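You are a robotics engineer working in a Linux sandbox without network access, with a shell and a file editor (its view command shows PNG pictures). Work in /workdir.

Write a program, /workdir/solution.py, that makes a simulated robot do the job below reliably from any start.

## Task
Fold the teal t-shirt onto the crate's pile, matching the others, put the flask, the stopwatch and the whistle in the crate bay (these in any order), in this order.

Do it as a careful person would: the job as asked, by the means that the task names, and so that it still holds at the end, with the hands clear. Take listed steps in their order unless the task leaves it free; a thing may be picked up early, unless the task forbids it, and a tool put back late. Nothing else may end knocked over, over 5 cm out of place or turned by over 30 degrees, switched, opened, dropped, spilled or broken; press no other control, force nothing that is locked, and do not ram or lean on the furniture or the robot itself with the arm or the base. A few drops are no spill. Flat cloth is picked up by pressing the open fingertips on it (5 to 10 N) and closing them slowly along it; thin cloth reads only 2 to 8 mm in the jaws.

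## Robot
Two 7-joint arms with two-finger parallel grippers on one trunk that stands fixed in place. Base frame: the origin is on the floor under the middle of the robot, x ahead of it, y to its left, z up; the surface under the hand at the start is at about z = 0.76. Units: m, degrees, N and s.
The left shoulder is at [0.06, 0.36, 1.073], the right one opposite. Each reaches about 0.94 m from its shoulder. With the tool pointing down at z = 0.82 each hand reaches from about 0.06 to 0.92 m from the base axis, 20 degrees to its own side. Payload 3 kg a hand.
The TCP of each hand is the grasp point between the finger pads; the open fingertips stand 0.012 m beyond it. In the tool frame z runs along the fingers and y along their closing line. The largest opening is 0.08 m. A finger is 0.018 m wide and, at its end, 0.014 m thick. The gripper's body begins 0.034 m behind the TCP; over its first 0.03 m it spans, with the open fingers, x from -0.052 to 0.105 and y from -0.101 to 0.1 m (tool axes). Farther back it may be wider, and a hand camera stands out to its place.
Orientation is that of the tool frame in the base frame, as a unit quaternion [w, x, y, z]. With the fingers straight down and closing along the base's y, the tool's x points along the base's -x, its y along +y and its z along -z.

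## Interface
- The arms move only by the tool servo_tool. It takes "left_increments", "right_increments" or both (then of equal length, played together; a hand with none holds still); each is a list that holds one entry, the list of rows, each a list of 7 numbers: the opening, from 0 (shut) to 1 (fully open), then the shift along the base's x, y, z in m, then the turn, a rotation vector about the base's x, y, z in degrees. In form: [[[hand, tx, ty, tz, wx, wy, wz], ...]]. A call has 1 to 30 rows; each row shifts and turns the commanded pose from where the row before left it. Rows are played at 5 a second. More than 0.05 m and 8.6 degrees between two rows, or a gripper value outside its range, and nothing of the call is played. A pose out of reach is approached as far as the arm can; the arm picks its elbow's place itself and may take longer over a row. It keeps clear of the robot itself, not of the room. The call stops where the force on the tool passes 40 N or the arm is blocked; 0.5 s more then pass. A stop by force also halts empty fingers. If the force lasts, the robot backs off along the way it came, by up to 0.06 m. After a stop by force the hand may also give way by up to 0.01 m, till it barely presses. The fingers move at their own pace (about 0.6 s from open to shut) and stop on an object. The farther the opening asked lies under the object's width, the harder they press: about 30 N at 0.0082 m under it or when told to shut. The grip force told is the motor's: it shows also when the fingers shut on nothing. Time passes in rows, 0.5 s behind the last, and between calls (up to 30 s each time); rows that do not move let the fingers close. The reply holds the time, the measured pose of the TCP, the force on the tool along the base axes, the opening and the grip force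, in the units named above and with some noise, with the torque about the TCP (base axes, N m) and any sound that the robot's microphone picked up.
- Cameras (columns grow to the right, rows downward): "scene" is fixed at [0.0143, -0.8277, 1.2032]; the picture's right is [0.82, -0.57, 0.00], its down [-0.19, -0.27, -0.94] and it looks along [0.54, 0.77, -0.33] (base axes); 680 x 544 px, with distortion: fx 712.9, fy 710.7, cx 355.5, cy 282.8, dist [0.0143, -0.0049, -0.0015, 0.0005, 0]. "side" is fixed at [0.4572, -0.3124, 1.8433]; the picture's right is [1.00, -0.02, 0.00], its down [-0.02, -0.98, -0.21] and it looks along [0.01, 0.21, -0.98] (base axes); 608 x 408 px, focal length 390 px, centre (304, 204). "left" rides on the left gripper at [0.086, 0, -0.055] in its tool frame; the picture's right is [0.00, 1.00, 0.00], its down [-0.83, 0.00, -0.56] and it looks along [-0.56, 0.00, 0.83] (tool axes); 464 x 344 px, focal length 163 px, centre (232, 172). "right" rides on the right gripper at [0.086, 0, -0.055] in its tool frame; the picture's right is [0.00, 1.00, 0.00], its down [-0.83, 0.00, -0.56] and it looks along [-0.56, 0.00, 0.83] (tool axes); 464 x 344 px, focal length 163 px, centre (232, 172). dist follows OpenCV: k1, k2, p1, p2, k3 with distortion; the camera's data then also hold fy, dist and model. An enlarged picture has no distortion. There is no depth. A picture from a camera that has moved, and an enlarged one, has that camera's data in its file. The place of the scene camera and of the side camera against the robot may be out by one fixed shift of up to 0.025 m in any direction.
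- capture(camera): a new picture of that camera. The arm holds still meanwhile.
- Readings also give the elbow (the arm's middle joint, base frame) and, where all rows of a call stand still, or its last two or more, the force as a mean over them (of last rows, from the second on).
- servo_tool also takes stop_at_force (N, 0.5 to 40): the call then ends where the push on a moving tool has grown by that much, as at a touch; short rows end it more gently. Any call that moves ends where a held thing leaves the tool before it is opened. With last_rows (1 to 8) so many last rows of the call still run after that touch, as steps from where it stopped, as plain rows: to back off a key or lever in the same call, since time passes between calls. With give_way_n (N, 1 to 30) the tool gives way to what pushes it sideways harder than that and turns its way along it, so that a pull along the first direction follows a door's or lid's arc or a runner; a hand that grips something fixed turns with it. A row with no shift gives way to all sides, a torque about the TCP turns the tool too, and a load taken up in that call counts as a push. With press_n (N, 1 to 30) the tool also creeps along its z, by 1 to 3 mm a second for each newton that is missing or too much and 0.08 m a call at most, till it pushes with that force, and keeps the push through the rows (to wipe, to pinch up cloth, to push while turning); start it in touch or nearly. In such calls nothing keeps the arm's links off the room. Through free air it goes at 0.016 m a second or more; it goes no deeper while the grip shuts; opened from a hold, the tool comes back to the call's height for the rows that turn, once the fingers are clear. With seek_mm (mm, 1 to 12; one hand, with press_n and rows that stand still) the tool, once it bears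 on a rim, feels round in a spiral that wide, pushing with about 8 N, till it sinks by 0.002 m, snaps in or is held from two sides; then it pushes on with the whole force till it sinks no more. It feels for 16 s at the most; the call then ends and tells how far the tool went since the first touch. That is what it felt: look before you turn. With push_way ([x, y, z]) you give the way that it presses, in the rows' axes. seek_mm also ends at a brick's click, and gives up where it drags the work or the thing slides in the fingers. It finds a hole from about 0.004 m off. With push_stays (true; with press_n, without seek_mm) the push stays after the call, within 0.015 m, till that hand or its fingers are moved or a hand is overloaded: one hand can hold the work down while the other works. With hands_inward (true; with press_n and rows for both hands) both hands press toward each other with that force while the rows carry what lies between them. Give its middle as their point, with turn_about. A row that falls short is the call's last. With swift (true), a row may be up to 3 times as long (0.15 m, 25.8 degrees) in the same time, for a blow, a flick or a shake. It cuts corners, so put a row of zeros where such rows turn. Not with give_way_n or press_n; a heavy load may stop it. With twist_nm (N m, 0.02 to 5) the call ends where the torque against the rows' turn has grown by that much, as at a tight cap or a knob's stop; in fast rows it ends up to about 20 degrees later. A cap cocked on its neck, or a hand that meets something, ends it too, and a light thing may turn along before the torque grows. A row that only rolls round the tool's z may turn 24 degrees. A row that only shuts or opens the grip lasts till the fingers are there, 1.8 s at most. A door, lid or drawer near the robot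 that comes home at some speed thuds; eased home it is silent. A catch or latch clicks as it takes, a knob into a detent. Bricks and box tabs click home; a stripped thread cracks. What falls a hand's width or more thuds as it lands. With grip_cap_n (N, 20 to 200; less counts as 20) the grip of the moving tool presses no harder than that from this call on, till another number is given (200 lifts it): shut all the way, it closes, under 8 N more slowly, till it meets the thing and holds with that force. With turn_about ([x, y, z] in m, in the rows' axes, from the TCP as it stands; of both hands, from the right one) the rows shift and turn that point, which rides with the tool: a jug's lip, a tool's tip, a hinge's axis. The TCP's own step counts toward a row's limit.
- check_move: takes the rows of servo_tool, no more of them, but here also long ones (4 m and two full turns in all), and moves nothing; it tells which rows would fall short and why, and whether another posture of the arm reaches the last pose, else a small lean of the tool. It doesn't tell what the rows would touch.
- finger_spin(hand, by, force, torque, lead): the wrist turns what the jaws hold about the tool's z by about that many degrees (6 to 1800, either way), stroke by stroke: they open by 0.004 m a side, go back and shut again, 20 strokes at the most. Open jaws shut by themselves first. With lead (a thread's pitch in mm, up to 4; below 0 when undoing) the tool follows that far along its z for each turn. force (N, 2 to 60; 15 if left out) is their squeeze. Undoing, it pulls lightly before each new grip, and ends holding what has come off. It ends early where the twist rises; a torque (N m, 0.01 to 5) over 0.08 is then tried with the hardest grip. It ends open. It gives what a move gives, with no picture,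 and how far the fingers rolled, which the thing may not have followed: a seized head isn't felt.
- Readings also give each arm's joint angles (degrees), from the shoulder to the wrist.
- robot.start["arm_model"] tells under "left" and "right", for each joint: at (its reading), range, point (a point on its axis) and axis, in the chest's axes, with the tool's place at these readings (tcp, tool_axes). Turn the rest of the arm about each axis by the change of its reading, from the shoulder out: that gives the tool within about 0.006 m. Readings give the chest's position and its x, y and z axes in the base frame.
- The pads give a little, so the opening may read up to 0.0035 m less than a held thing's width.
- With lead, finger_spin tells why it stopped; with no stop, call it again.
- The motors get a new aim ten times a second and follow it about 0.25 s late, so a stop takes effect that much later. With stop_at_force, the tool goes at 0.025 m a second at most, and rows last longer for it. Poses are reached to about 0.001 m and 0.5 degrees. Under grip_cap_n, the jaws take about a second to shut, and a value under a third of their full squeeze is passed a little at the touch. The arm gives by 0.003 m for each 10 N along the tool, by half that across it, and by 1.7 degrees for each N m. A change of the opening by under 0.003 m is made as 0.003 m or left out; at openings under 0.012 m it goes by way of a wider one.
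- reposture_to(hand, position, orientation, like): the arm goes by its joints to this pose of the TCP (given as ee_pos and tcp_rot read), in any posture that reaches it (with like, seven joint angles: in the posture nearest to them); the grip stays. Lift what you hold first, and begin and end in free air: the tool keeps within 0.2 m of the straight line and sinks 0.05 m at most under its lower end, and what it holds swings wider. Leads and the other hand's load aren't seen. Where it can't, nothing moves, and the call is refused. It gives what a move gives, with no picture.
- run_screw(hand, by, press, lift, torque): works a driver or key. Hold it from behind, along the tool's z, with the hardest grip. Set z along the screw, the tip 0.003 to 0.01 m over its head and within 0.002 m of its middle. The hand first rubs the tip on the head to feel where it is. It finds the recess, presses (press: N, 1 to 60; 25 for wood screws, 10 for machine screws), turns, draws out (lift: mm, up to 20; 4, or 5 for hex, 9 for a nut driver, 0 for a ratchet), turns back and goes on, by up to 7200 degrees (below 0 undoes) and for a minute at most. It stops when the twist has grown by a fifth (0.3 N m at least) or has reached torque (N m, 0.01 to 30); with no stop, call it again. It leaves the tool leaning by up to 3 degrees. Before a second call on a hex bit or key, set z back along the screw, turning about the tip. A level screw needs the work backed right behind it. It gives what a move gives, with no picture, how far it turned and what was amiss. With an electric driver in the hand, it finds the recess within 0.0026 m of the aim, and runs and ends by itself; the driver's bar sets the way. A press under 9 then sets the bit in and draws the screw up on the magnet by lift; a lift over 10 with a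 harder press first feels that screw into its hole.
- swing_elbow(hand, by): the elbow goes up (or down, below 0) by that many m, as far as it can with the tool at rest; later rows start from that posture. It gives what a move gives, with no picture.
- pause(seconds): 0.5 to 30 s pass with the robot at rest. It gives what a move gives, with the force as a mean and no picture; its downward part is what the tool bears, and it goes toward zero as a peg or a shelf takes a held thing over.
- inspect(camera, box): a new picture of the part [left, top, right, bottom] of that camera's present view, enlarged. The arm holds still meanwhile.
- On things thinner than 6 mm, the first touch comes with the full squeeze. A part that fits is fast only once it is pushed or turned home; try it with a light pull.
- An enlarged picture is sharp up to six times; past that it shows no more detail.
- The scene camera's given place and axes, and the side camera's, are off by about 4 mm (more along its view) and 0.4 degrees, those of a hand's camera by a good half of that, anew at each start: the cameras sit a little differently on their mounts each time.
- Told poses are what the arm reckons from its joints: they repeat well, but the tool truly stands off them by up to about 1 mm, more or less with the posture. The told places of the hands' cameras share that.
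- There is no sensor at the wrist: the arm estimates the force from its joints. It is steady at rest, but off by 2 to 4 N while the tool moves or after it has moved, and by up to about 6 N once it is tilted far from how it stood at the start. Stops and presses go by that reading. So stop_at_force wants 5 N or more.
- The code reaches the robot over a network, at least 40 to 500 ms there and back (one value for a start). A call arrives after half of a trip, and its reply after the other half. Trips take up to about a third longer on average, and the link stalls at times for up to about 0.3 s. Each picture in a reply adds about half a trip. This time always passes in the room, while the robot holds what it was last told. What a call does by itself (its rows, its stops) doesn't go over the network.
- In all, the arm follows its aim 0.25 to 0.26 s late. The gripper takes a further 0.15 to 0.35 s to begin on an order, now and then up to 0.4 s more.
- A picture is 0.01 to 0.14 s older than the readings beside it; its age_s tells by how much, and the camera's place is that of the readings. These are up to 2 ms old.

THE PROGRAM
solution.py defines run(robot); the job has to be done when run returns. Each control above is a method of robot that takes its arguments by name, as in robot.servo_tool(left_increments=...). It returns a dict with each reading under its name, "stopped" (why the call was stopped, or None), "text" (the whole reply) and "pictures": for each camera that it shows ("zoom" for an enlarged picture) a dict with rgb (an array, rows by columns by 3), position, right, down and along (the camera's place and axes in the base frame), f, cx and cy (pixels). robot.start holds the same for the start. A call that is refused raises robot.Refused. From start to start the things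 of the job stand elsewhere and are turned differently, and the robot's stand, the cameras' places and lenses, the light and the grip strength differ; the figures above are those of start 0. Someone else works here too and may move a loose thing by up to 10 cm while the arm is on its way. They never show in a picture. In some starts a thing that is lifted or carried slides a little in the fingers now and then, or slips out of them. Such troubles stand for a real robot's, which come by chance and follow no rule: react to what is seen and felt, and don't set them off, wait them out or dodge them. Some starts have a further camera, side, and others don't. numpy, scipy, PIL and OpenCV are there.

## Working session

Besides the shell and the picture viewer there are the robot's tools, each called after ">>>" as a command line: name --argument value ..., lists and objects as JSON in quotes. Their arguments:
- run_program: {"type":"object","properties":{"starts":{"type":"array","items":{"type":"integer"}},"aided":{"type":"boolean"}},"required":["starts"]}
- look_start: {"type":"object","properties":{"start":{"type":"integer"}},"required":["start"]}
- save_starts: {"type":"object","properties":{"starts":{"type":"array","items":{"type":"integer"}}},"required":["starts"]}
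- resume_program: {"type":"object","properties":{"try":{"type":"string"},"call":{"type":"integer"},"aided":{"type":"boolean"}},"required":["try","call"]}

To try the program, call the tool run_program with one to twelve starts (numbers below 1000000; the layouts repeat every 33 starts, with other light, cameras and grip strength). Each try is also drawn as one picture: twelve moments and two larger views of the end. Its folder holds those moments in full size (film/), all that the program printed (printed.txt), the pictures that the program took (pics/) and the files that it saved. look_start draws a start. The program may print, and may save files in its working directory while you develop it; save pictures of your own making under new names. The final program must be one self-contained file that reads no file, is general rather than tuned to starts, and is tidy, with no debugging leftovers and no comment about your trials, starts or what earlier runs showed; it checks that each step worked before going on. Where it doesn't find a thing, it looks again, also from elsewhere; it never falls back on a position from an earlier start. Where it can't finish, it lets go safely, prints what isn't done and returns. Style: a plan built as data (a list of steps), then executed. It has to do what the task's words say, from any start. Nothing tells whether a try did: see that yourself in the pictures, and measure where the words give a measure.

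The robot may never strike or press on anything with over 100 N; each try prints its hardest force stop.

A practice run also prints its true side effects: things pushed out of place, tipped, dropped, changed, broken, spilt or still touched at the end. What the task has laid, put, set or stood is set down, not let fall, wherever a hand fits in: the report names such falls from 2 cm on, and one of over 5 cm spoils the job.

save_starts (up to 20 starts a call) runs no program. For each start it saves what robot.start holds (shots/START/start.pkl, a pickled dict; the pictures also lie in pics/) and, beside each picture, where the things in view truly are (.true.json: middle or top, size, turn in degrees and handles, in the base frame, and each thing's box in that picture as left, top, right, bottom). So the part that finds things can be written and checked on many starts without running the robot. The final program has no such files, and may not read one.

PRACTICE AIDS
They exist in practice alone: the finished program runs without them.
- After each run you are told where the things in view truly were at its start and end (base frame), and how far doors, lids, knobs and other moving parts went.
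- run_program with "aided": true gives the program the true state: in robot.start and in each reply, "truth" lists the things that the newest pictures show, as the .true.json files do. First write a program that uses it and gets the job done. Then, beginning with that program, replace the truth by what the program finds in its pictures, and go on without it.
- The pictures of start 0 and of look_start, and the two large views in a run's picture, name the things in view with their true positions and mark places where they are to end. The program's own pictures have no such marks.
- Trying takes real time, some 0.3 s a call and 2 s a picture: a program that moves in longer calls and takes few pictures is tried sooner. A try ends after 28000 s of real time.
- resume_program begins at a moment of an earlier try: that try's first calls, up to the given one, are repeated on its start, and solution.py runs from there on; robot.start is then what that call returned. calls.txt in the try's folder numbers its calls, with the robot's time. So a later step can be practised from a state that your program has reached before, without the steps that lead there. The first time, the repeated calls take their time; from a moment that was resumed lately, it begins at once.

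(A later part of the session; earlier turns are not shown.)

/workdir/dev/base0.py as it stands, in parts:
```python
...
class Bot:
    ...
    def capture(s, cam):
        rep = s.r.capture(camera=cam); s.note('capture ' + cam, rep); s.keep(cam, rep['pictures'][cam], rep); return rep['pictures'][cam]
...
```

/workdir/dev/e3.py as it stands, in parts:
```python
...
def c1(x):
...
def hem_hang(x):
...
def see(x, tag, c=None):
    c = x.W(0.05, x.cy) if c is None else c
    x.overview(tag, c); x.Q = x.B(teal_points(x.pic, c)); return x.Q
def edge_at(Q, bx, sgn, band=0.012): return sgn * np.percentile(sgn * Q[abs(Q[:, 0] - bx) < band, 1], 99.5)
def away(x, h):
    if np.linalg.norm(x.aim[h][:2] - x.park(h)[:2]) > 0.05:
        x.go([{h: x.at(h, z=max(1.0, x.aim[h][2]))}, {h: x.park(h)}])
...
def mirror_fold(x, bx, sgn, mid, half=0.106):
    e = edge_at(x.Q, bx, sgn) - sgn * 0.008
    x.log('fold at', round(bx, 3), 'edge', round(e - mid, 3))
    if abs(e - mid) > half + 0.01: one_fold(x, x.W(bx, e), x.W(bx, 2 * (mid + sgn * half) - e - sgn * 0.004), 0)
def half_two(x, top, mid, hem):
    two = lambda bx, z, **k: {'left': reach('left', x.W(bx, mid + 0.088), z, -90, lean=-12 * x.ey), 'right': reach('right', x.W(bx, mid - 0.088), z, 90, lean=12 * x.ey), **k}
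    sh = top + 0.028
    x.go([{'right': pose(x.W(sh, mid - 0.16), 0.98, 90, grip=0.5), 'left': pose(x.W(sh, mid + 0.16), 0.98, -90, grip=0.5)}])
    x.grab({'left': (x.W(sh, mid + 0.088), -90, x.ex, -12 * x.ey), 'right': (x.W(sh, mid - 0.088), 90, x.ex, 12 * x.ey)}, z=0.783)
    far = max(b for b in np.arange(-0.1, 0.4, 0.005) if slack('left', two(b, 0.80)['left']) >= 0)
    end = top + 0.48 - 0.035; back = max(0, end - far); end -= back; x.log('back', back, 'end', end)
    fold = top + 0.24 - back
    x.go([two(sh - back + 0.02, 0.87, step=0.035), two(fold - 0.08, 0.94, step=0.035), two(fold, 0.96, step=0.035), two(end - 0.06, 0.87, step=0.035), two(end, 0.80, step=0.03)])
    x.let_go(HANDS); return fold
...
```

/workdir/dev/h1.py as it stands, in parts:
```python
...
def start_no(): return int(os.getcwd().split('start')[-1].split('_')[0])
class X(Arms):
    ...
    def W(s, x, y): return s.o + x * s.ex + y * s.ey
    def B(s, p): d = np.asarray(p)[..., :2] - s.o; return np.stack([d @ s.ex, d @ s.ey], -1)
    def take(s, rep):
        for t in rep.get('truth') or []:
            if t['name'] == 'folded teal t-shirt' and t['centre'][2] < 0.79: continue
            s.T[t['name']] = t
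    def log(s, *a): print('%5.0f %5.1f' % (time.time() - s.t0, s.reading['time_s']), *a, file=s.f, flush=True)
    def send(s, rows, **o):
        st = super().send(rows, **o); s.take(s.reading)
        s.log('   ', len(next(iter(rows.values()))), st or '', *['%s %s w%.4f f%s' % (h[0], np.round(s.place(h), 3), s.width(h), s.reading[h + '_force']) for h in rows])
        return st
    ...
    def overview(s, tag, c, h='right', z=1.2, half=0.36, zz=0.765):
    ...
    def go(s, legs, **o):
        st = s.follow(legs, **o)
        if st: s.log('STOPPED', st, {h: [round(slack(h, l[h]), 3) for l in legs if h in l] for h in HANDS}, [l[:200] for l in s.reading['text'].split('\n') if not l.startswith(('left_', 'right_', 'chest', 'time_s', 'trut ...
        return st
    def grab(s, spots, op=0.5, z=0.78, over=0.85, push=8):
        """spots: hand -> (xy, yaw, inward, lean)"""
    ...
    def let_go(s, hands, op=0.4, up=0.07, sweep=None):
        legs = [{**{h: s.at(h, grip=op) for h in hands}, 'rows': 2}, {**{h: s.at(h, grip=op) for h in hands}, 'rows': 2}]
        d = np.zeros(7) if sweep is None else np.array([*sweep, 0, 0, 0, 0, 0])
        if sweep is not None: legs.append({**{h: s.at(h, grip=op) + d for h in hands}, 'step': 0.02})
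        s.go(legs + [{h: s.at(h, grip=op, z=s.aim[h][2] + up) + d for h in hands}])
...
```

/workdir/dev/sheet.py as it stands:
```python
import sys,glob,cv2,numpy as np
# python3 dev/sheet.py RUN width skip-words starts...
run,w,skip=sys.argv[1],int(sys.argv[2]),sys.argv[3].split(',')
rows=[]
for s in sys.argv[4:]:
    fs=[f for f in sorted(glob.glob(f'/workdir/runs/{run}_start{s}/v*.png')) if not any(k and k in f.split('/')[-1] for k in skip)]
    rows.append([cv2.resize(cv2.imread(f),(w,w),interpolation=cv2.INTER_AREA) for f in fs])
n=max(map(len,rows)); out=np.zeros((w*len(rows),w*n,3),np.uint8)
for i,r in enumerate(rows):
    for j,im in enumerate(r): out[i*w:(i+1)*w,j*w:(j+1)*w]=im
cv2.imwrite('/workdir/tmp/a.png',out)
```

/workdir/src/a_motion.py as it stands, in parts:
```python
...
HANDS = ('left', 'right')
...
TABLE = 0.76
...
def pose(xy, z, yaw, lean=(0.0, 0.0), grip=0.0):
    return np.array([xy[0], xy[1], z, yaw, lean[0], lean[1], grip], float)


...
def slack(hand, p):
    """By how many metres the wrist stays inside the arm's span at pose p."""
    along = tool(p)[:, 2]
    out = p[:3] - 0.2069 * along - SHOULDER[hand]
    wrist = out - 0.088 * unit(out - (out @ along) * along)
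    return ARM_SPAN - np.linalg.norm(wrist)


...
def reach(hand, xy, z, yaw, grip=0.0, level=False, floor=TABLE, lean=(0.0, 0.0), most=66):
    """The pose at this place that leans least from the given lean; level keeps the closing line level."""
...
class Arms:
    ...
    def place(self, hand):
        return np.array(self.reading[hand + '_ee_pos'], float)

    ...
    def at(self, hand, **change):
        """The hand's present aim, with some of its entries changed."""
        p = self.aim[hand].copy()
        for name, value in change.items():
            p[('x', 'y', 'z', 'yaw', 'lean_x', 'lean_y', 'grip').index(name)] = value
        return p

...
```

View /workdir/tmp/a.png

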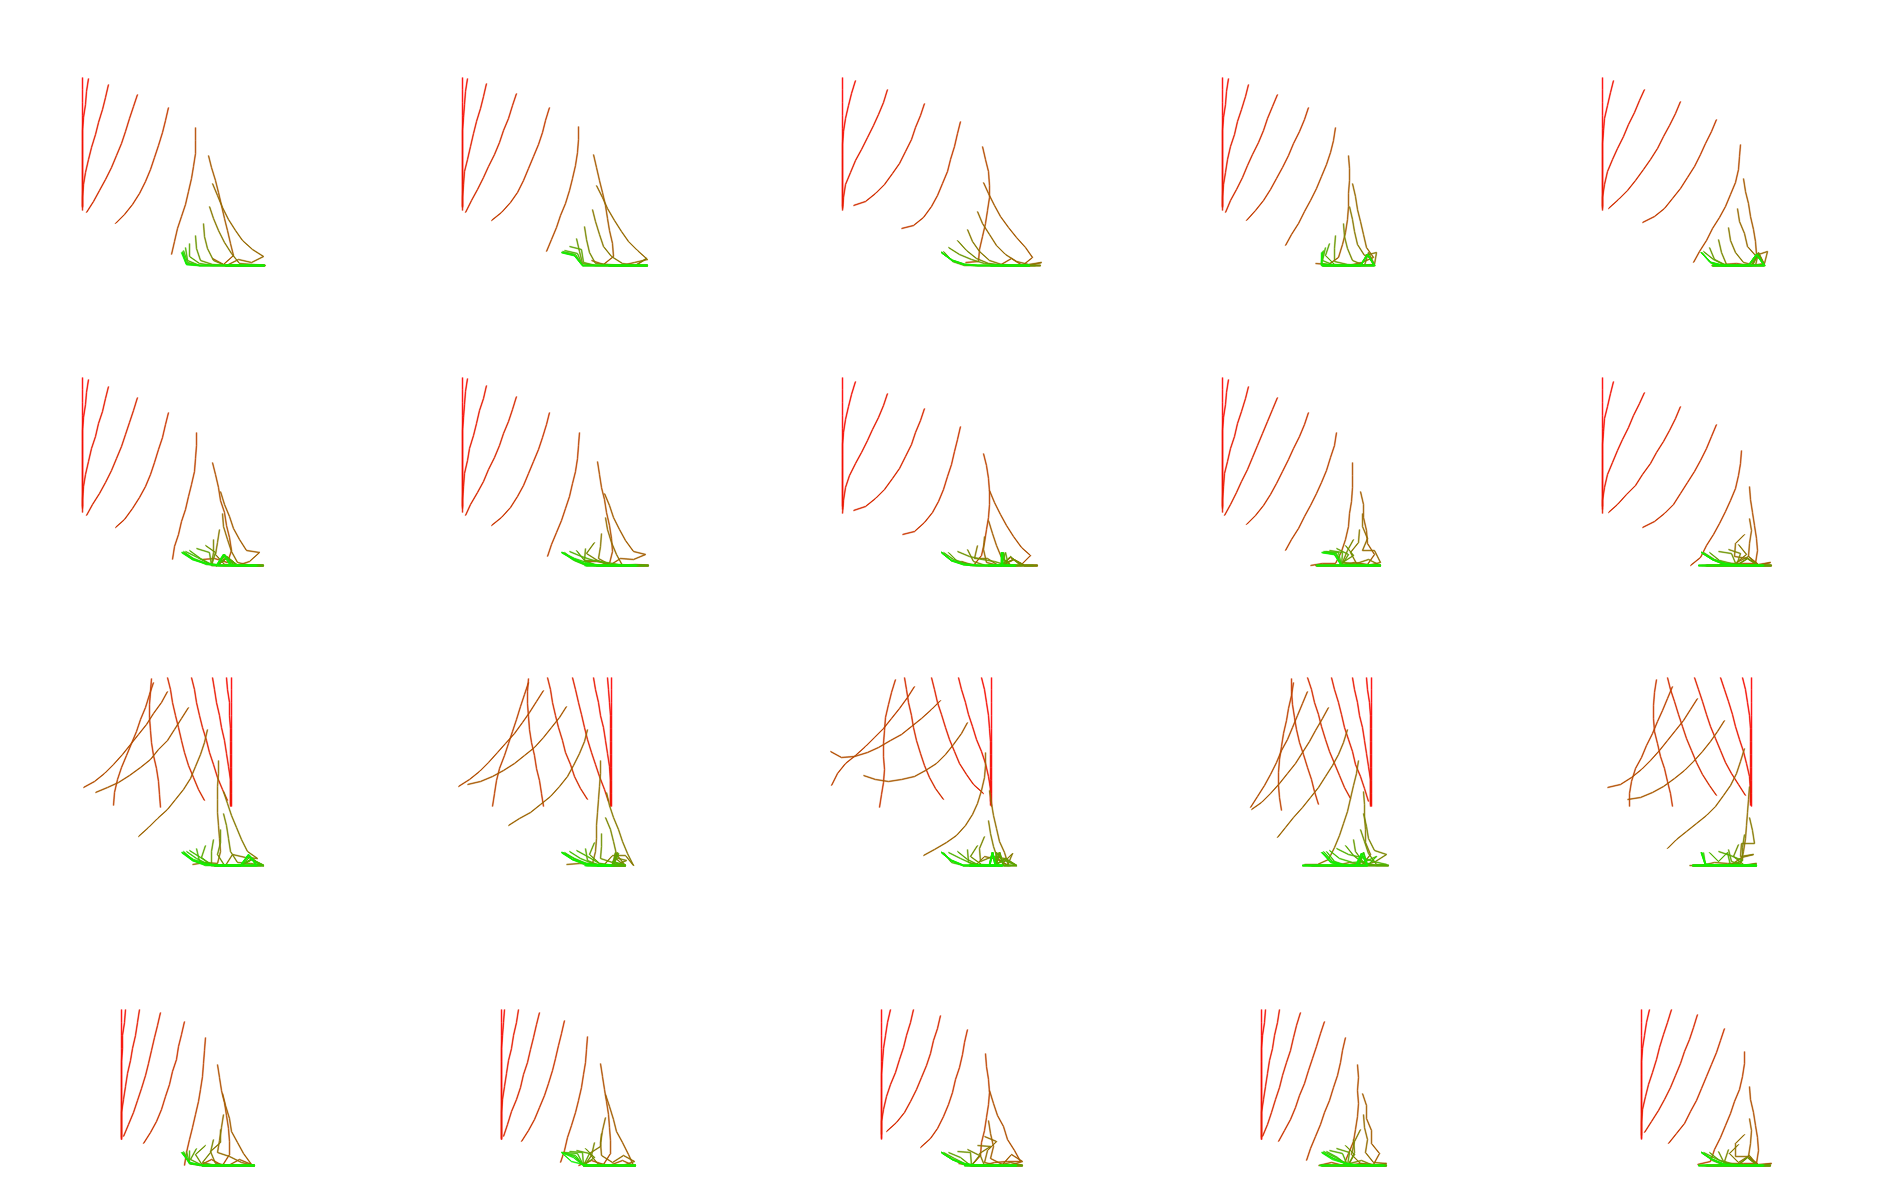

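```bash
cd /workdir && python3 - <<'EOF'
s=open('dev/e3.py').read()
keep=s[:s.index('def half_two')]
open('dev/e5a.py','w').write(keep)
EOF
cat > dev/e5.py <<'EOF'
def duo(x, half, floor=TABLE):
    return lambda bx, by, z, **k: {'left': reach('left', x.W(bx, by + half), z, -90, lean=-12 * x.ey, floor=floor), 'right': reach('right', x.W(bx, by - half), z, 90, lean=12 * x.ey, floor=floor), **k}
def limit(two, by, z, hi=0.4): return max([b for b in np.arange(-0.17, hi, 0.005) if min(slack(h, two(b, by, z)[h]) for h in HANDS) >= 0] or [-1])
def grab_pair(x, l, r, op=0.5, z=0.783, push=8):
    x.go([{'left': pose(x.W(l[0], l[1] + 0.07), 0.98, -90, grip=op), 'right': pose(x.W(r[0], r[1] - 0.07), 0.98, 90, grip=op)}])
    x.grab({'left': (x.W(*l), -90, x.ex, -12 * x.ey), 'right': (x.W(*r), 90, x.ex, 12 * x.ey)}, op, z=z, push=push)
def near_edge(Q, by): return Q[abs(Q[:, 1] - by) < 0.008, 0].min()
def hitch(x, mid, by):
    a = -0.15; two = duo(x, 0.088); grab_pair(x, (a, mid + 0.088), (a, mid - 0.088))
    x.go([two(a + 0.02, mid, 0.81, step=0.03), two(a + 0.6 * by, mid, 0.83, step=0.03), two(a + by, mid, 0.80, step=0.03)]); x.let_go(HANDS)
def half_fold(x, mid, hem):
    two = duo(x, 0.088); l, r = [(max(near_edge(x.Q, mid + s * 0.088) + 0.008, -0.168), mid + s * 0.088) for s in (1, -1)]
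    grab_pair(x, l, r); end = min(hem - 0.03, limit(two, mid, 0.80)); sh = end - 0.415; fold = end - 0.21; x.log('half', l, r, sh, end)
    x.go([two(sh, mid, 0.83, step=0.03), two(sh + 0.04, mid, 0.89, step=0.035), two(fold - 0.07, mid, 0.95, step=0.035), two(fold + 0.02, mid, 0.96, step=0.035), two(end - 0.05, mid, 0.875, step=0.035), two(end, mid, 0.80, step=0.03)])
    x.let_go(HANDS); return fold
def fold_edge(x):
    Q = x.Q; band = Q[Q[:, 0] < np.percentile(Q[:, 0], 0.5) + 0.04]; lo, hi = np.percentile(band[:, 1], [0.5, 99.5]); mid = (lo + hi) / 2
    half = max(0.085, (hi - lo) / 2 - 0.02); l, r = [(near_edge(Q, mid + s * half) + 0.008, mid + s * half) for s in (1, -1)]
    x.log('fold edge', hi - lo, l, r); grab_pair(x, l, r, 0.6, 0.785, 9); return (l[0] + r[0]) / 2, mid, half
def lay(x, two, b0, mid, near, by, base, travel):
    far = min(limit(two, by, base + 0.25), near + 0.235); x.log('lay far', far, 'want', near + 0.235)
    x.go([two(b0 + 0.02, mid, 0.86, step=0.03), two(b0 + 0.08, mid, 0.97, step=0.03), two(b0 + 0.1, mid, travel), two(far, by, travel, step=0.03), two(far, by, base + 0.24, step=0.02),
          two(far - 0.015, by, base + 0.205, step=0.015), two(near + 0.06, by, base + 0.08, step=0.025), two(near + 0.008, by, base + 0.028, step=0.02)])
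    x.let_go(HANDS)
def shift_piece(x, to, how):
    Q = x.Q; mid = np.percentile(Q[:, 1], [2, 98]).mean(); bx = np.percentile(Q[:, 0], [2, 98]).mean(); d = to - mid
    if how == 'relay':
        b0, mid, half = fold_edge(x); two = duo(x, half); lay(x, two, b0, mid, max(-0.175, min(b0, limit(two, to, 1.0) - 0.235)), to, 0.76, 1.02)
    elif how == 'press':
        a = x.W(bx, mid - 0.07); away(x, 'left'); x.go([{'right': pose(a, 0.86, 90, grip=1)}, {'right': pose(a, 0.79, 90, grip=1), 'step': 0.03}])
        x.send({'right': [[1, 0, 0, 0, 0, 0, 0]] * 4 + [[1, *(d / 12 * x.ey), 0, 0, 0, 0]] * 12}, press_n=4); x.aim['right'][:3] = x.place('right'); x.go([{'right': x.at('right', z=0.88)}])
    else:
        a = x.W(bx, edge_at(Q, bx, -1) + 0.008); away(x, 'left'); x.grab({'right': (a, 0, x.ey)}, 0.7, 0.785, 9)
        x.go([{'right': pose(a + d * x.ey, 0.785, 0), 'step': 0.02}]); x.let_go(['right'])
def crate_plan(x):
    two = duo(x, 0.085, 0.82); board = x.B(np.array(x.T['gear board']['centre'])); past = board[1] - 0.13 - 0.14 - 0.02
    for dy in np.arange(0, -0.185, -0.02):
        if limit(two, dy, 1.05) >= 0.31: return 0.0, dy
    if limit(two, -0.18, 1.05) >= 0.28: return -0.015, -0.18
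    return max(-0.13, min(0, limit(two, past, 1.05) - 0.315)), past
def slide(x, path):
    h = 'left'; away(x, 'right'); ln = 10 * x.ex; P = lambda d, z, g: pose(x.W(-0.015 + d[0], 0.137 + d[1]), z, -180, ln, g)
    x.go([{h: x.at(h, z=max(1.0, x.aim[h][2]))}, {h: P(path[0], 1.0, 0.4)}, {h: P(path[0], 0.803, 0.4), 'step': 0.035}]); x.go([{h: x.at(h, grip=0), 'rows': 3}])
    x.go([{h: P(d, 0.803, 0), 'step': 0.018} for d in path[1:]]); x.let_go([h], 0.4, 0.2)
    x.take(x.robot.capture(camera=h)); c = x.T['squad crate']; x.log('crate', x.B(np.array(c['centre'])) - [0.144, 0], c['yaw'], 'want', path[-1])
def run(robot):
    x = X(robot); s = start_no(); x.cy = -0.445
    try:
        c1(x); two = hem_hang(x)
        most = max(b for b in np.arange(0, 0.305, 0.005) if slack('left', two(b, 0.805)['left']) >= 0); x.log('most', most)
        if most < 0.28: x.go([two(-0.23, 1.25), two(-0.2, 0.95), two(-0.1, 0.85), two(most, 0.805)])
        else: x.go([two(-0.17, 1.25), two(-0.16, 1.2), two(0.1, 0.97), two(most, 0.795)])
        x.let_go(HANDS); Q = see(x, 'c2')
        hem = np.percentile(Q[:, 0], 99.5); mid = (edge_at(Q, hem - 0.06, 1) + edge_at(Q, hem - 0.06, -1)) / 2; top = hem - 0.478; x.log('hem', hem, 'mid', mid, 'top', top)
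        for sgn in (1, -1): mirror_fold(x, hem - 0.035, sgn, mid, 0.108)
        see(x, 'hems')
        for sgn in (1, -1): mirror_fold(x, max(top + 0.15, -0.158), sgn, mid)
        see(x, 'sleeves')
        if top + 0.03 < -0.175:
            hitch(x, mid, -0.16 - top); Q = see(x, 'hitch')
            for sgn in (1, -1): mirror_fold(x, -0.16 + 0.1, sgn, mid, 0.11)
            see(x, 'tucked')
        fold = half_fold(x, mid, hem); see(x, 'halved', x.W(fold + 0.12, mid))
        dx, dy = crate_plan(x); x.log('crate plan', dx, dy); to = dy - 0.14 - 0.02 - 0.11
        if to < mid - 0.012:
            shift_piece(x, to, {1: 'relay', 21: 'press', 16: 'drag', 13: 'press'}.get(s, 'press')); see(x, 'shifted', x.W(fold + 0.1, to))
        path = [(0, 0), (0, dy), (dx, dy)]
        if dy: slide(x, path)
        pile = x.B(np.array(x.T['folded teal t-shirt']['centre'])); b0, mid, half = fold_edge(x)
        lay(x, duo(x, half, 0.82), b0, mid, pile[0] - 0.12, pile[1], 0.81, 1.08)
        if dy: slide(x, path[::-1])
        x.overview('pile', x.W(0.196, 0), 'left', half=0.24, zz=0.82)
    except Exception:
        import traceback; x.log(traceback.format_exc()); print('error')
EOF
cat src/a_motion.py dev/h1.py dev/e5a.py dev/e5.py > solution.py; python3 -c "import solution"
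```

```text
(no output)
```

>>> run_program --starts '[8,30,1,21,16,13]' --aided true

```text
start 8: the program ran to its end; ended at 196 s after 67 calls; force stops 0; side effects: none; picture: runs/009_start8/film.png
truly, at the start (base frame, m): teal t-shirt middle [0.498, -0.35, 0.79], its own corners (two of the hem, then the upper outer ends) [[0.42, -0.329, 0.762], [0.487, -0.378, 0.765], [0.486, -0.435, 0.761], [0.443, -0.26, 0.761]], the middle of its top edge [0.597, -0.375, 0.769], 18% lying open; flask middle [0.417, 0.323, 0.836], turned -101.0 degrees; crate bay top [0.536, 0.26, 0.768], turned -90.0 degrees; stopwatch middle [0.414, 0.233, 0.778], turned -93.0 degrees; whistle middle [0.406, 0.143, 0.778], turned -81.0 degrees; squad crate middle [0.68, 0.26, 0.787], turned -90.0 degrees; folded teal t-shirt middle [0.732, 0.264, 0.799], turned -89.0 degrees; gear board middle [0.413, 0.23, 0.764], turned -93.0 degrees; folded teal t-shirt middle [0.73, 0.261, 0.778], turned -91.0 degrees; table box right latch middle [0.583, 0.658, 0.879], turned to 148.0 degrees (shut 0.0, open 150.0)
truly, at the end (base frame, m): teal t-shirt middle [0.824, 0.127, 0.813], its own corners (two of the hem, then the upper outer ends) [[0.832, 0.214, 0.811], [0.838, 0.037, 0.762], [0.819, -0.026, 0.776], [0.775, 0.272, 0.812]], the middle of its top edge [0.853, 0.099, 0.782], 22% lying open; flask middle [0.417, 0.323, 0.836], turned -101.0 degrees; crate bay top [0.532, 0.258, 0.768], turned -92.0 degrees; stopwatch middle [0.414, 0.233, 0.778], turned -93.0 degrees; whistle middle [0.406, 0.143, 0.778], turned -81.0 degrees; folded teal t-shirt middle [0.728, 0.255, 0.799], turned -91.0 degrees; folded teal t-shirt middle [0.725, 0.252, 0.778],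 turned -93.0 degrees; squad crate middle [0.676, 0.253, 0.787], turned -92.0 degrees
truly, parts that move: table box right latch turns from 0 (shut) to 150 (open) degrees: 148 at the start, 148 to 148 on the way, 148 at the end; kitchen scale tare button slides from 0 (shut) to 2 (open) mm: -0 at the start, -0 to -0 on the way, -0 at the end; dial turns from 0 (shut) to 355 (open) degrees: 0 at the start, 0 to 0 on the way, 0 at the end; table box carry handle turns from 0 (shut) to 92 (open) degrees: -0 at the start, -0 to -0 on the way, -0 at the end

start 30: the program ran to its end; ended at 287 s after 80 calls; force stops 0; side effects: none; picture: runs/009_start30/film.png
truly, at the start (base frame, m): teal t-shirt middle [0.576, -0.397, 0.79], its own corners (two of the hem, then the upper outer ends) [[0.502, -0.366, 0.762], [0.561, -0.424, 0.765], [0.553, -0.48, 0.761], [0.533, -0.301, 0.761]], the middle of its top edge [0.671, -0.434, 0.769], 18% lying open; flask middle [0.507, 0.335, 0.836], turned -96.0 degrees; crate bay top [0.636, 0.26, 0.768], turned -90.0 degrees; stopwatch middle [0.512, 0.245, 0.778], turned -88.0 degrees; whistle middle [0.511, 0.155, 0.778], turned -76.0 degrees; table box right latch middle [0.677, 0.635, 0.879], turned to 148.0 degrees (shut 0.0, open 150.0); gear board middle [0.511, 0.242, 0.764], turned -88.0 degrees; squad crate middle [0.78, 0.26, 0.787], turned -90.0 degrees; folded teal t-shirt middle [0.832, 0.264, 0.799], turned -89.0 degrees; folded teal t-shirt middle [0.83, 0.261, 0.778], turned -91.0 degrees
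truly, at the end (base frame, m): teal t-shirt middle [0.954, 0.218, 0.825], its own corners (two of the hem, then the upper outer ends) [[0.952, 0.252, 0.804], [0.903, 0.086, 0.762], [0.91, 0.148, 0.817], [0.926, 0.35, 0.838]], the middle of its top edge [0.968, 0.207, 0.791], 18% lying open; flask middle [0.507, 0.335, 0.836], turned -96.0 degrees; crate bay top [0.633, 0.259, 0.768], turned -92.0 degrees; stopwatch middle [0.512, 0.245, 0.778], turned -88.0 degrees; whistle middle [0.511, 0.155, 0.778], turned -76.0 degrees; folded teal t-shirt middle [0.829, 0.257, 0.799], turned -91.0 degrees; folded teal t-shirt middle [0.826, 0.254, 0.778], turned -92.0 degrees; squad crate middle [0.777, 0.254, 0.787], turned -92.0 degrees
truly, parts that move: table box right latch turns from 0 (shut) to 150 (open) degrees: 148 at the start, 148 to 148 on the way, 148 at the end; kitchen scale tare button slides from 0 (shut) to 2 (open) mm: -0 at the start, -0 to -0 on the way, -0 at the end; dial turns from 0 (shut) to 355 (open) degrees: 0 at the start, 0 to 0 on the way, 0 at the end; table box carry handle turns from 0 (shut) to 92 (open) degrees: -0 at the start, -0 to -0 on the way, -0 at the end

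start 1: the program ran to its end; ended at 287 s after 92 calls; force stops 0; side effects: none; picture: runs/009_start1/film.png
truly, at the start (base frame, m): teal t-shirt middle [0.706, -0.35, 0.79], its own corners (two of the hem, then the upper outer ends) [[0.628, -0.329, 0.762], [0.694, -0.379, 0.765], [0.693, -0.435, 0.761], [0.651, -0.26, 0.761]], the middle of its top edge [0.805, -0.375, 0.769], 18% lying open; flask middle [0.623, 0.324, 0.836], turned -101.0 degrees; crate bay top [0.736, 0.26, 0.768], turned -90.0 degrees; stopwatch middle [0.62, 0.234, 0.778], turned -93.0 degrees; whistle middle [0.611, 0.145, 0.778], turned -81.0 degrees; gear board middle [0.618, 0.231, 0.764], turned -93.0 degrees; table box right latch middle [0.79, 0.671, 0.879], turned to 148.0 degrees (shut 0.0, open 150.0); squad crate middle [0.88, 0.26, 0.787], turned -90.0 degrees
truly, at the end (base frame, m): teal t-shirt middle [0.905, 0.267, 0.816], its own corners (two of the hem, then the upper outer ends) [[1.046, 0.296, 0.814], [0.982, 0.135, 0.795], [0.952, 0.121, 0.792], [0.854, 0.345, 0.824]], the middle of its top edge [1.024, 0.332, 0.823], 36% lying open; flask middle [0.623, 0.324, 0.836], turned -101.0 degrees; crate bay top [0.732, 0.257, 0.768], turned -91.0 degrees; stopwatch middle [0.62, 0.234, 0.778], turned -93.0 degrees; whistle middle [0.611, 0.145, 0.778], turned -81.0 degrees; folded teal t-shirt middle [0.928, 0.256, 0.799], turned -91.0 degrees; squad crate middle [0.876, 0.253, 0.787], turned -91.0 degrees
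truly, parts that move: table box right latch turns from 0 (shut) to 150 (open) degrees: 148 at the start, 148 to 148 on the way, 148 at the end; kitchen scale tare button slides from 0 (shut) to 2 (open) mm: -0 at the start, -0 to -0 on the way, -0 at the end; dial turns from 0 (shut) to 355 (open) degrees: 0 at the start, 0 to 0 on the way, 0 at the end; table box carry handle turns from 0 (shut) to 92 (open) degrees: -0 at the start, -0 to -0 on the way, -0 at the end

start 21: the program ran to its end; ended at 278 s after 84 calls; force stops 0; side effects: none; picture: runs/009_start21/film.png
truly, at the start (base frame, m): teal t-shirt middle [0.703, -0.329, 0.79], its own corners (two of the hem, then the upper outer ends) [[0.622, -0.328, 0.762], [0.698, -0.36, 0.764], [0.711, -0.415, 0.761], [0.627, -0.256, 0.761]], the middle of its top edge [0.805, -0.329, 0.769], 18% lying open; flask middle [0.616, 0.32, 0.836], turned -99.0 degrees; crate bay top [0.736, 0.26, 0.768], turned -90.0 degrees; stopwatch middle [0.615, 0.23, 0.778], turned -91.0 degrees; whistle middle [0.61, 0.141, 0.778], turned -79.0 degrees; gear board middle [0.614, 0.227, 0.764], turned -91.0 degrees; squad crate middle [0.88, 0.26, 0.787], turned -90.0 degrees
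truly, at the end (base frame, m): teal t-shirt middle [0.906, 0.26, 0.82], its own corners (two of the hem, then the upper outer ends) [[1.018, 0.279, 0.817], [1.01, 0.2, 0.823], [0.863, 0.135, 0.795], [0.886, 0.377, 0.818]], the middle of its top edge [1.031, 0.277, 0.819], 32% lying open; flask middle [0.616, 0.32, 0.836], turned -99.0 degrees; crate bay top [0.733, 0.258, 0.768], turned -91.0 degrees; stopwatch middle [0.615, 0.23, 0.778], turned -91.0 degrees; whistle middle [0.61, 0.141, 0.778], turned -79.0 degrees; folded teal t-shirt middle [0.925, 0.26, 0.799], turned -91.0 degrees; squad crate middle [0.877, 0.255, 0.787], turned -91.0 degrees
truly, parts that move: kitchen scale tare button slides from 0 (shut) to 2 (open) mm: -0 at the start, -0 to -0 on the way, -0 at the end; dial turns from 0 (shut) to 355 (open) degrees: 0 at the start, 0 to 0 on the way, 0 at the end; table box carry handle turns from 0 (shut) to 92 (open) degrees: -0 at the start, -0 to -0 on the way, -0 at the end; table box right latch turns from 0 (shut) to 150 (open) degrees: 148 at the start, 148 to 148 on the way, 148 at the end

start 16: the program ran to its end; ended at 234 s after 78 calls; force stops 1, the hardest at 41 N; side effects: js crate was pushed out of place; js crate is still touched; js tee is still touched; picture: runs/009_start16/film.png
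truly, at the start (base frame, m): teal t-shirt middle [0.626, -0.313, 0.79], its own corners (two of the hem, then the upper outer ends) [[0.546, -0.303, 0.762], [0.619, -0.343, 0.765], [0.626, -0.399, 0.761], [0.559, -0.232, 0.761]], the middle of its top edge [0.728, -0.323, 0.769], 18% lying open; flask middle [0.563, 0.322, 0.836], turned -100.0 degrees; crate bay top [0.686, 0.26, 0.768], turned -90.0 degrees; stopwatch middle [0.561, 0.232, 0.778], turned -92.0 degrees; whistle middle [0.554, 0.142, 0.778], turned -80.0 degrees; gear board middle [0.559, 0.229, 0.764], turned -92.0 degrees; table box right latch middle [0.651, 0.676, 0.879], turned to 148.0 degrees (shut 0.0, open 150.0); squad crate middle [0.83, 0.26, 0.787], turned -90.0 degrees; folded teal t-shirt middle [0.882, 0.264, 0.799], turned -89.0 degrees; folded teal t-shirt middle [0.88, 0.261, 0.778], turned -91.0 degrees
truly, at the end (base frame, m): teal t-shirt middle [0.727, -0.3, 0.775], its own corners (two of the hem, then the upper outer ends) [[0.8, -0.264, 0.773], [0.813, -0.309, 0.769], [0.697, -0.389, 0.772], [0.701, -0.253, 0.777]], the middle of its top edge [0.852, -0.283, 0.769], 28% lying open; flask middle [0.563, 0.322, 0.836], turned -100.0 degrees; crate bay top [0.659, -0.053, 0.768], turned -89.0 degrees; stopwatch middle [0.561, 0.232, 0.778], turned -92.0 degrees; whistle middle [0.554, 0.142, 0.778], turned -80.0 degrees; squad crate middle [0.803, -0.05, 0.787], turned -89.0 degrees; folded teal t-shirt middle [0.852, -0.048, 0.778], turned -90.0 degrees; folded teal t-shirt middle [0.855, -0.044, 0.799], turned -88.0 degrees; gear board middle [0.559, 0.229, 0.764], turned -92.0 degrees; kitchen scale tare button middle [0.794, -0.615, 0.779], slid to -0.0 (shut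 0.0, open 0.002); kitchen scale middle [0.88, -0.56, 0.769], turned -90.0 degrees
truly, parts that move: table box right latch turns from 0 (shut) to 150 (open) degrees: 148 at the start, 148 to 148 on the way, 148 at the end; kitchen scale tare button slides from 0 (shut) to 2 (open) mm: -0 at the start, -0 to -0 on the way, -0 at the end; dial turns from 0 (shut) to 355 (open) degrees: 0 at the start, 0 to 0 on the way, 0 at the end; table box carry handle turns from 0 (shut) to 92 (open) degrees: -0 at the start, -0 to -0 on the way, -0 at the end
error

start 13: the program ran to its end; ended at 272 s after 83 calls; force stops 0; side effects: none; picture: runs/009_start13/film.png
truly, at the start (base frame, m): teal t-shirt middle [0.694, -0.268, 0.79], its own corners (two of the hem, then the upper outer ends) [[0.625, -0.228, 0.762], [0.676, -0.293, 0.765], [0.66, -0.347, 0.761], [0.664, -0.167, 0.761]], the middle of its top edge [0.783, -0.318, 0.769], 18% lying open; flask middle [0.621, 0.377, 0.836], turned -102.0 degrees; crate bay top [0.736, 0.31, 0.768], turned -90.0 degrees; stopwatch middle [0.616, 0.287, 0.778], turned -94.0 degrees; whistle middle [0.606, 0.198, 0.778], turned -82.0 degrees; gear board middle [0.615, 0.284, 0.764], turned -94.0 degrees
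truly, at the end (base frame, m): teal t-shirt middle [1.112, 0.127, 0.788], its own corners (two of the hem, then the upper outer ends) [[1.088, 0.302, 0.762], [1.045, 0.175, 0.778], [1.121, 0.065, 0.8], [1.106, 0.213, 0.766]], the middle of its top edge [1.101, 0.045, 0.762], 25% lying open; flask middle [0.621, 0.377, 0.836], turned -102.0 degrees; crate bay top [0.732, 0.31, 0.768], turned -92.0 degrees; stopwatch middle [0.616, 0.287, 0.778], turned -94.0 degrees; whistle middle [0.606, 0.198, 0.778], turned -82.0 degrees; folded teal t-shirt middle [0.928, 0.307, 0.799], turned -91.0 degrees; squad crate middle [0.876, 0.305, 0.787], turned -92.0 degrees
truly, parts that move: kitchen scale tare button slides from 0 (shut) to 2 (open) mm: -0 at the start, -0 to -0 on the way, -0 at the end; dial turns from 0 (shut) to 355 (open) degrees: 0 at the start, 0 to 0 on the way, 0 at the end; table box carry handle turns from 0 (shut) to 92 (open) degrees: -0 at the start, -0 to -0 on the way, -0 at the end; table box right latch turns from 0 (shut) to 150 (open) degrees: 148 at the start, 148 to 148 on the way, 148 at the end
```

```bash
cd /workdir; python3 dev/sheet.py 009 230 c1 8 30 1 21 16 13; for s in 8 30 1 21 16 13; do echo == $s; grep -E "STOPPED|crate|lay far|half |Error|Trouble|fold edge|try [12]" runs/009_start$s/log.txt | sed 's/np.float64//g' | cut -c1-260; done
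```

```text
== 8
 1900 127.6 half ((-0.10799999999999976), (-0.36199999999999966)) ((-0.09399999999999975), (-0.5379999999999996)) -0.13499999999999962 0.28000000000000036
 2101 140.6 crate plan 0.0 -0.04
 2134 157.8 crate [ 0.003 -0.036] -89.0 want (0.0, (-0.04))
 2134 157.8 fold edge 0.24013000000000034 ((0.10600000000000065), (-0.359869999999999)) ((0.09400000000000064), (-0.5599999999999994))
 2219 167.2 lay far 0.31499999999999995 want 0.31499999999999995
 2309 173.1 STOPPED short of the goal {'left': [(0.072), (0.016), (0.0), (0.001), (0.002), (0.009), (0.184), (0.235)], 'right': [(0.204), (0.135), (0.088), (0.001), (0.0), (0.001), (0.039), (0.079)]} ['right hand out of reach, approached as far as the arm can:
 2345 175.7 STOPPED short of the goal {'left': [(0.019), (0.019), (-0.003)], 'right': [(0.049), (0.049), (0.036)]} ['right hand out of reach, approached as far as the arm can: row 5 (row 5: joint 1 at its end (1 is at the shoulder); short by 0.028 m and 0.0 de
 2406 190.1 crate [-0.004 -0.007] -92.0 want (0, 0)
== 30
 1486  98.7 PINCH try 1 dur 8.1 right w0.0000 z0.7744 lean[0. 0.] slack0.002
 1623 109.0 PINCH try 2 dur 8.3 right w0.0013 z0.7746 lean[0. 0.] slack0.001
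 2564 200.5 half ((-0.1539999999999998), (-0.36199999999999966)) (-0.168, (-0.5379999999999996)) -0.23499999999999968 0.1800000000000003
 2759 217.8 crate plan -0.015 -0.18
 2810 243.2 crate [-0.013 -0.179] -89.0 want (-0.015, -0.18)
 2810 243.2 fold edge 0.2320000000000002 ((0.008000000000000555), (-0.3619999999999992)) ((-0.003999999999999455), (-0.5539999999999994))
 2872 254.4 lay far 0.29000000000000037 want 0.29799999999999993
 2927 260.4 STOPPED short of the goal {'left': [(0.069), (0.014), (0.005), (0.005), (0.005), (0.001), (0.088), (0.138)], 'right': [(0.201), (0.133), (0.086), (0.0), (0.001), (0.002), (0.036), (0.082)]} ['right hand out of reach, approached as far as the arm ca
 2953 263.3 STOPPED short of the goal {'left': [(0.011), (0.011), (-0.004)], 'right': [(0.028), (0.028), (0.018)]} ['right hand out of reach, approached as far as the arm can: row 5 (row 5: joint 1 at its end (1 is at the shoulder); short by 0.023 m and 0.0 de
 3021 280.5 crate [-0.003 -0.006] -92.0 want (0, 0)
== 1
  548  24.9 PINCH try 1 dur 5.5 left w0.0050 z0.7737 lean[ 15. -16.] slack0.000
 2420 165.4 half ((-0.12599999999999978), (-0.33099999999999963)) ((-0.11199999999999977), (-0.5069999999999996)) -0.3229999999999995 0.09200000000000044
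 2526 179.5 crate plan -0.11999999999999969 -0.31900000000000006
 2526 179.5 fold edge 0.26800000000000024 ((-0.0899999999999993), (-0.30699999999999916)) ((-0.10399999999999932), (-0.5349999999999994))
 2686 202.9 lay far 0.06000000000000019 want 0.06000000000000019
 2901 239.6 crate [-0.122 -0.321] -90.0 want ((-0.11999999999999969), (-0.31900000000000006))
 2901 239.6 fold edge 0.26600000000000024 ((-0.17599999999999938), (-0.47699999999999965)) ((-0.17599999999999938), (-0.7029999999999998))
 2954 248.7 lay far 0.19000000000000006 want 0.19000000000000006
 3138 281.3 crate [-0.004 -0.007] -91.0 want (0, 0)
== 21
 2207 165.9 PINCH try 1 dur 6.5 left w0.0021 z0.7775 lean[ -0. -12.] slack0.086
 2208 165.9 half ((-0.11799999999999977), (-0.36399999999999966)) ((-0.12599999999999978), (-0.5399999999999996)) -0.33999999999999975 0.0750000000000002
 2346 179.4 crate plan -0.11999999999999969 -0.32300000000000006
 2509 220.7 crate [-0.119 -0.321] -90.0 want ((-0.11999999999999969), (-0.32300000000000006))
 2509 220.7 fold edge 0.23878000000000021 ((-0.11499999999999955), (-0.47899999999999965)) ((-0.12299999999999955), (-0.6777799999999998))
 2721 239.9 lay far 0.19299999999999995 want 0.19299999999999995
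 2922 272.1 crate [-0.003 -0.005] -91.0 want (0, 0)
== 16
 2163 154.2 half ((-0.11199999999999977), (-0.36299999999999966)) ((-0.12799999999999978), (-0.5389999999999996)) -0.2849999999999997 0.13000000000000025
 2348 172.7 crate plan -0.06999999999999965 -0.32100000000000006
 2359 181.1 STOPPED short of the goal {'left': [], 'right': [(-7.443), (0.122)]} ['right hand out of reach, approached as far as the arm can: row 3 (row 3: the arm is stretched; short by 0.049 m and 0.0 degrees)']
 2367 185.4 STOPPED short of the goal {'left': [], 'right': [(0.124), (0.121)]} ['right hand out of reach, approached as far as the arm can: row 1 (row 1: joint 4 at its end (1 is at the shoulder); short by 0.041 m and 1.0 degrees)']
 2369 186.4 PINCH try 1 dur 1.0 right w0.0061 z1.2720 lean[-4. -1.] slack0.121
 2371 187.7 STOPPED short of the goal {'left': [], 'right': [(0.119)]} ['right hand out of reach, approached as far as the arm can: row 1 (row 1: joint 4 at its end (1 is at the shoulder); short by 0.02 m and 1.0 degrees)']
 2375 190.1 STOPPED short of the goal {'left': [], 'right': [(0.004), (0.004), (-0.039)]} ['right hand out of reach, approached as far as the arm can: row 5 (row 5: the arm is stretched; short by 0.016 m and 0.0 degrees)']
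 2450 210.7 crate [-0.067 -0.317] -89.0 want ((-0.06999999999999965), (-0.32100000000000006))
 2450 210.7 fold edge 0.2260000000000002 ((-0.04399999999999949), (-0.34699999999999953)) ((-0.06199999999999951), (-0.5329999999999997))
 2465 215.8 STOPPED stopped in row 6 (left hand): the force on the tool passed its limit at 41 N (the readings are from after the stop); the commanded pose is now the measured one {'left': [(0.09), (0.084)], 'right': [(0.234), (0.226)]} ['stops so far: 1, the 
 2624 229.8 PINCH try 1 dur 3.9 left w0.0000 z0.7840 lean[ -0. -12.] slack0.077
 2683 234.4 PINCH try 2 dur 3.0 left w0.0000 z0.7840 lean[ -0. -12.] slack0.071
    pile = x.B(np.array(x.T['folded teal t-shirt']['centre'])); b0, mid, half = fold_edge(x)
    x.log('fold edge', hi - lo, l, r); grab_pair(x, l, r, 0.6, 0.785, 9); return (l[0] + r[0]) / 2, mid, half
    raise Trouble('no pinch')
<run_path>.Trouble: no pinch
== 13
 1031  64.7 STOPPED short of the goal {'left': [], 'right': [(-0.003), (-0.018)]} ['right hand out of reach, approached as far as the arm can: row 25 (row 25: the arm is stretched; short by 0.012 m and 0.0 degrees)']
 1036  67.7 STOPPED short of the goal {'left': [], 'right': [(-0.01), (-0.015)]} ['right hand out of reach, approached as far as the arm can: row 3 (row 3: the arm is stretched; short by 0.007 m and 0.0 degrees)']
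 1039  69.2 PINCH try 1 dur 1.5 right w0.0242 z0.8119 lean[44.  0.] slack-0.015
 2193 167.6 half ((-0.12799999999999978), (-0.36299999999999966)) ((-0.12399999999999978), (-0.5389999999999996)) -0.3099999999999997 0.10500000000000023
 2330 181.4 crate plan -0.09999999999999967 -0.31600000000000006
 2502 225.8 crate [-0.099 -0.315] -89.0 want ((-0.09999999999999967), (-0.31600000000000006))
 2502 225.8 fold edge 0.2300000000000002 ((-0.07699999999999951), (-0.49199999999999966)) ((-0.08299999999999952), (-0.6819999999999998))
 2584 236.7 lay far 0.21299999999999997 want 0.21299999999999997
 2672 243.2 STOPPED short of the goal {'left': [(0.006), (0.0), (0.004), (0.002), (0.002), (0.003), (0.052), (0.1)], 'right': [(0.181), (0.113), (0.067), (0.002), (0.002), (0.003), (0.052), (0.1)]} ['right hand out of reach, approached as far as the arm can: r
 2707 245.9 STOPPED short of the goal {'left': [(0.004), (0.004), (-0.004)], 'right': [(0.015), (0.015), (0.006)]} ['right hand out of reach, approached as far as the arm can: row 5 (row 5: joint 1 at its end (1 is at the shoulder); short by 0.018 m and 0.0 de
 2813 266.0 crate [-0.004 -0.005] -92.0 want (0, 0)
```

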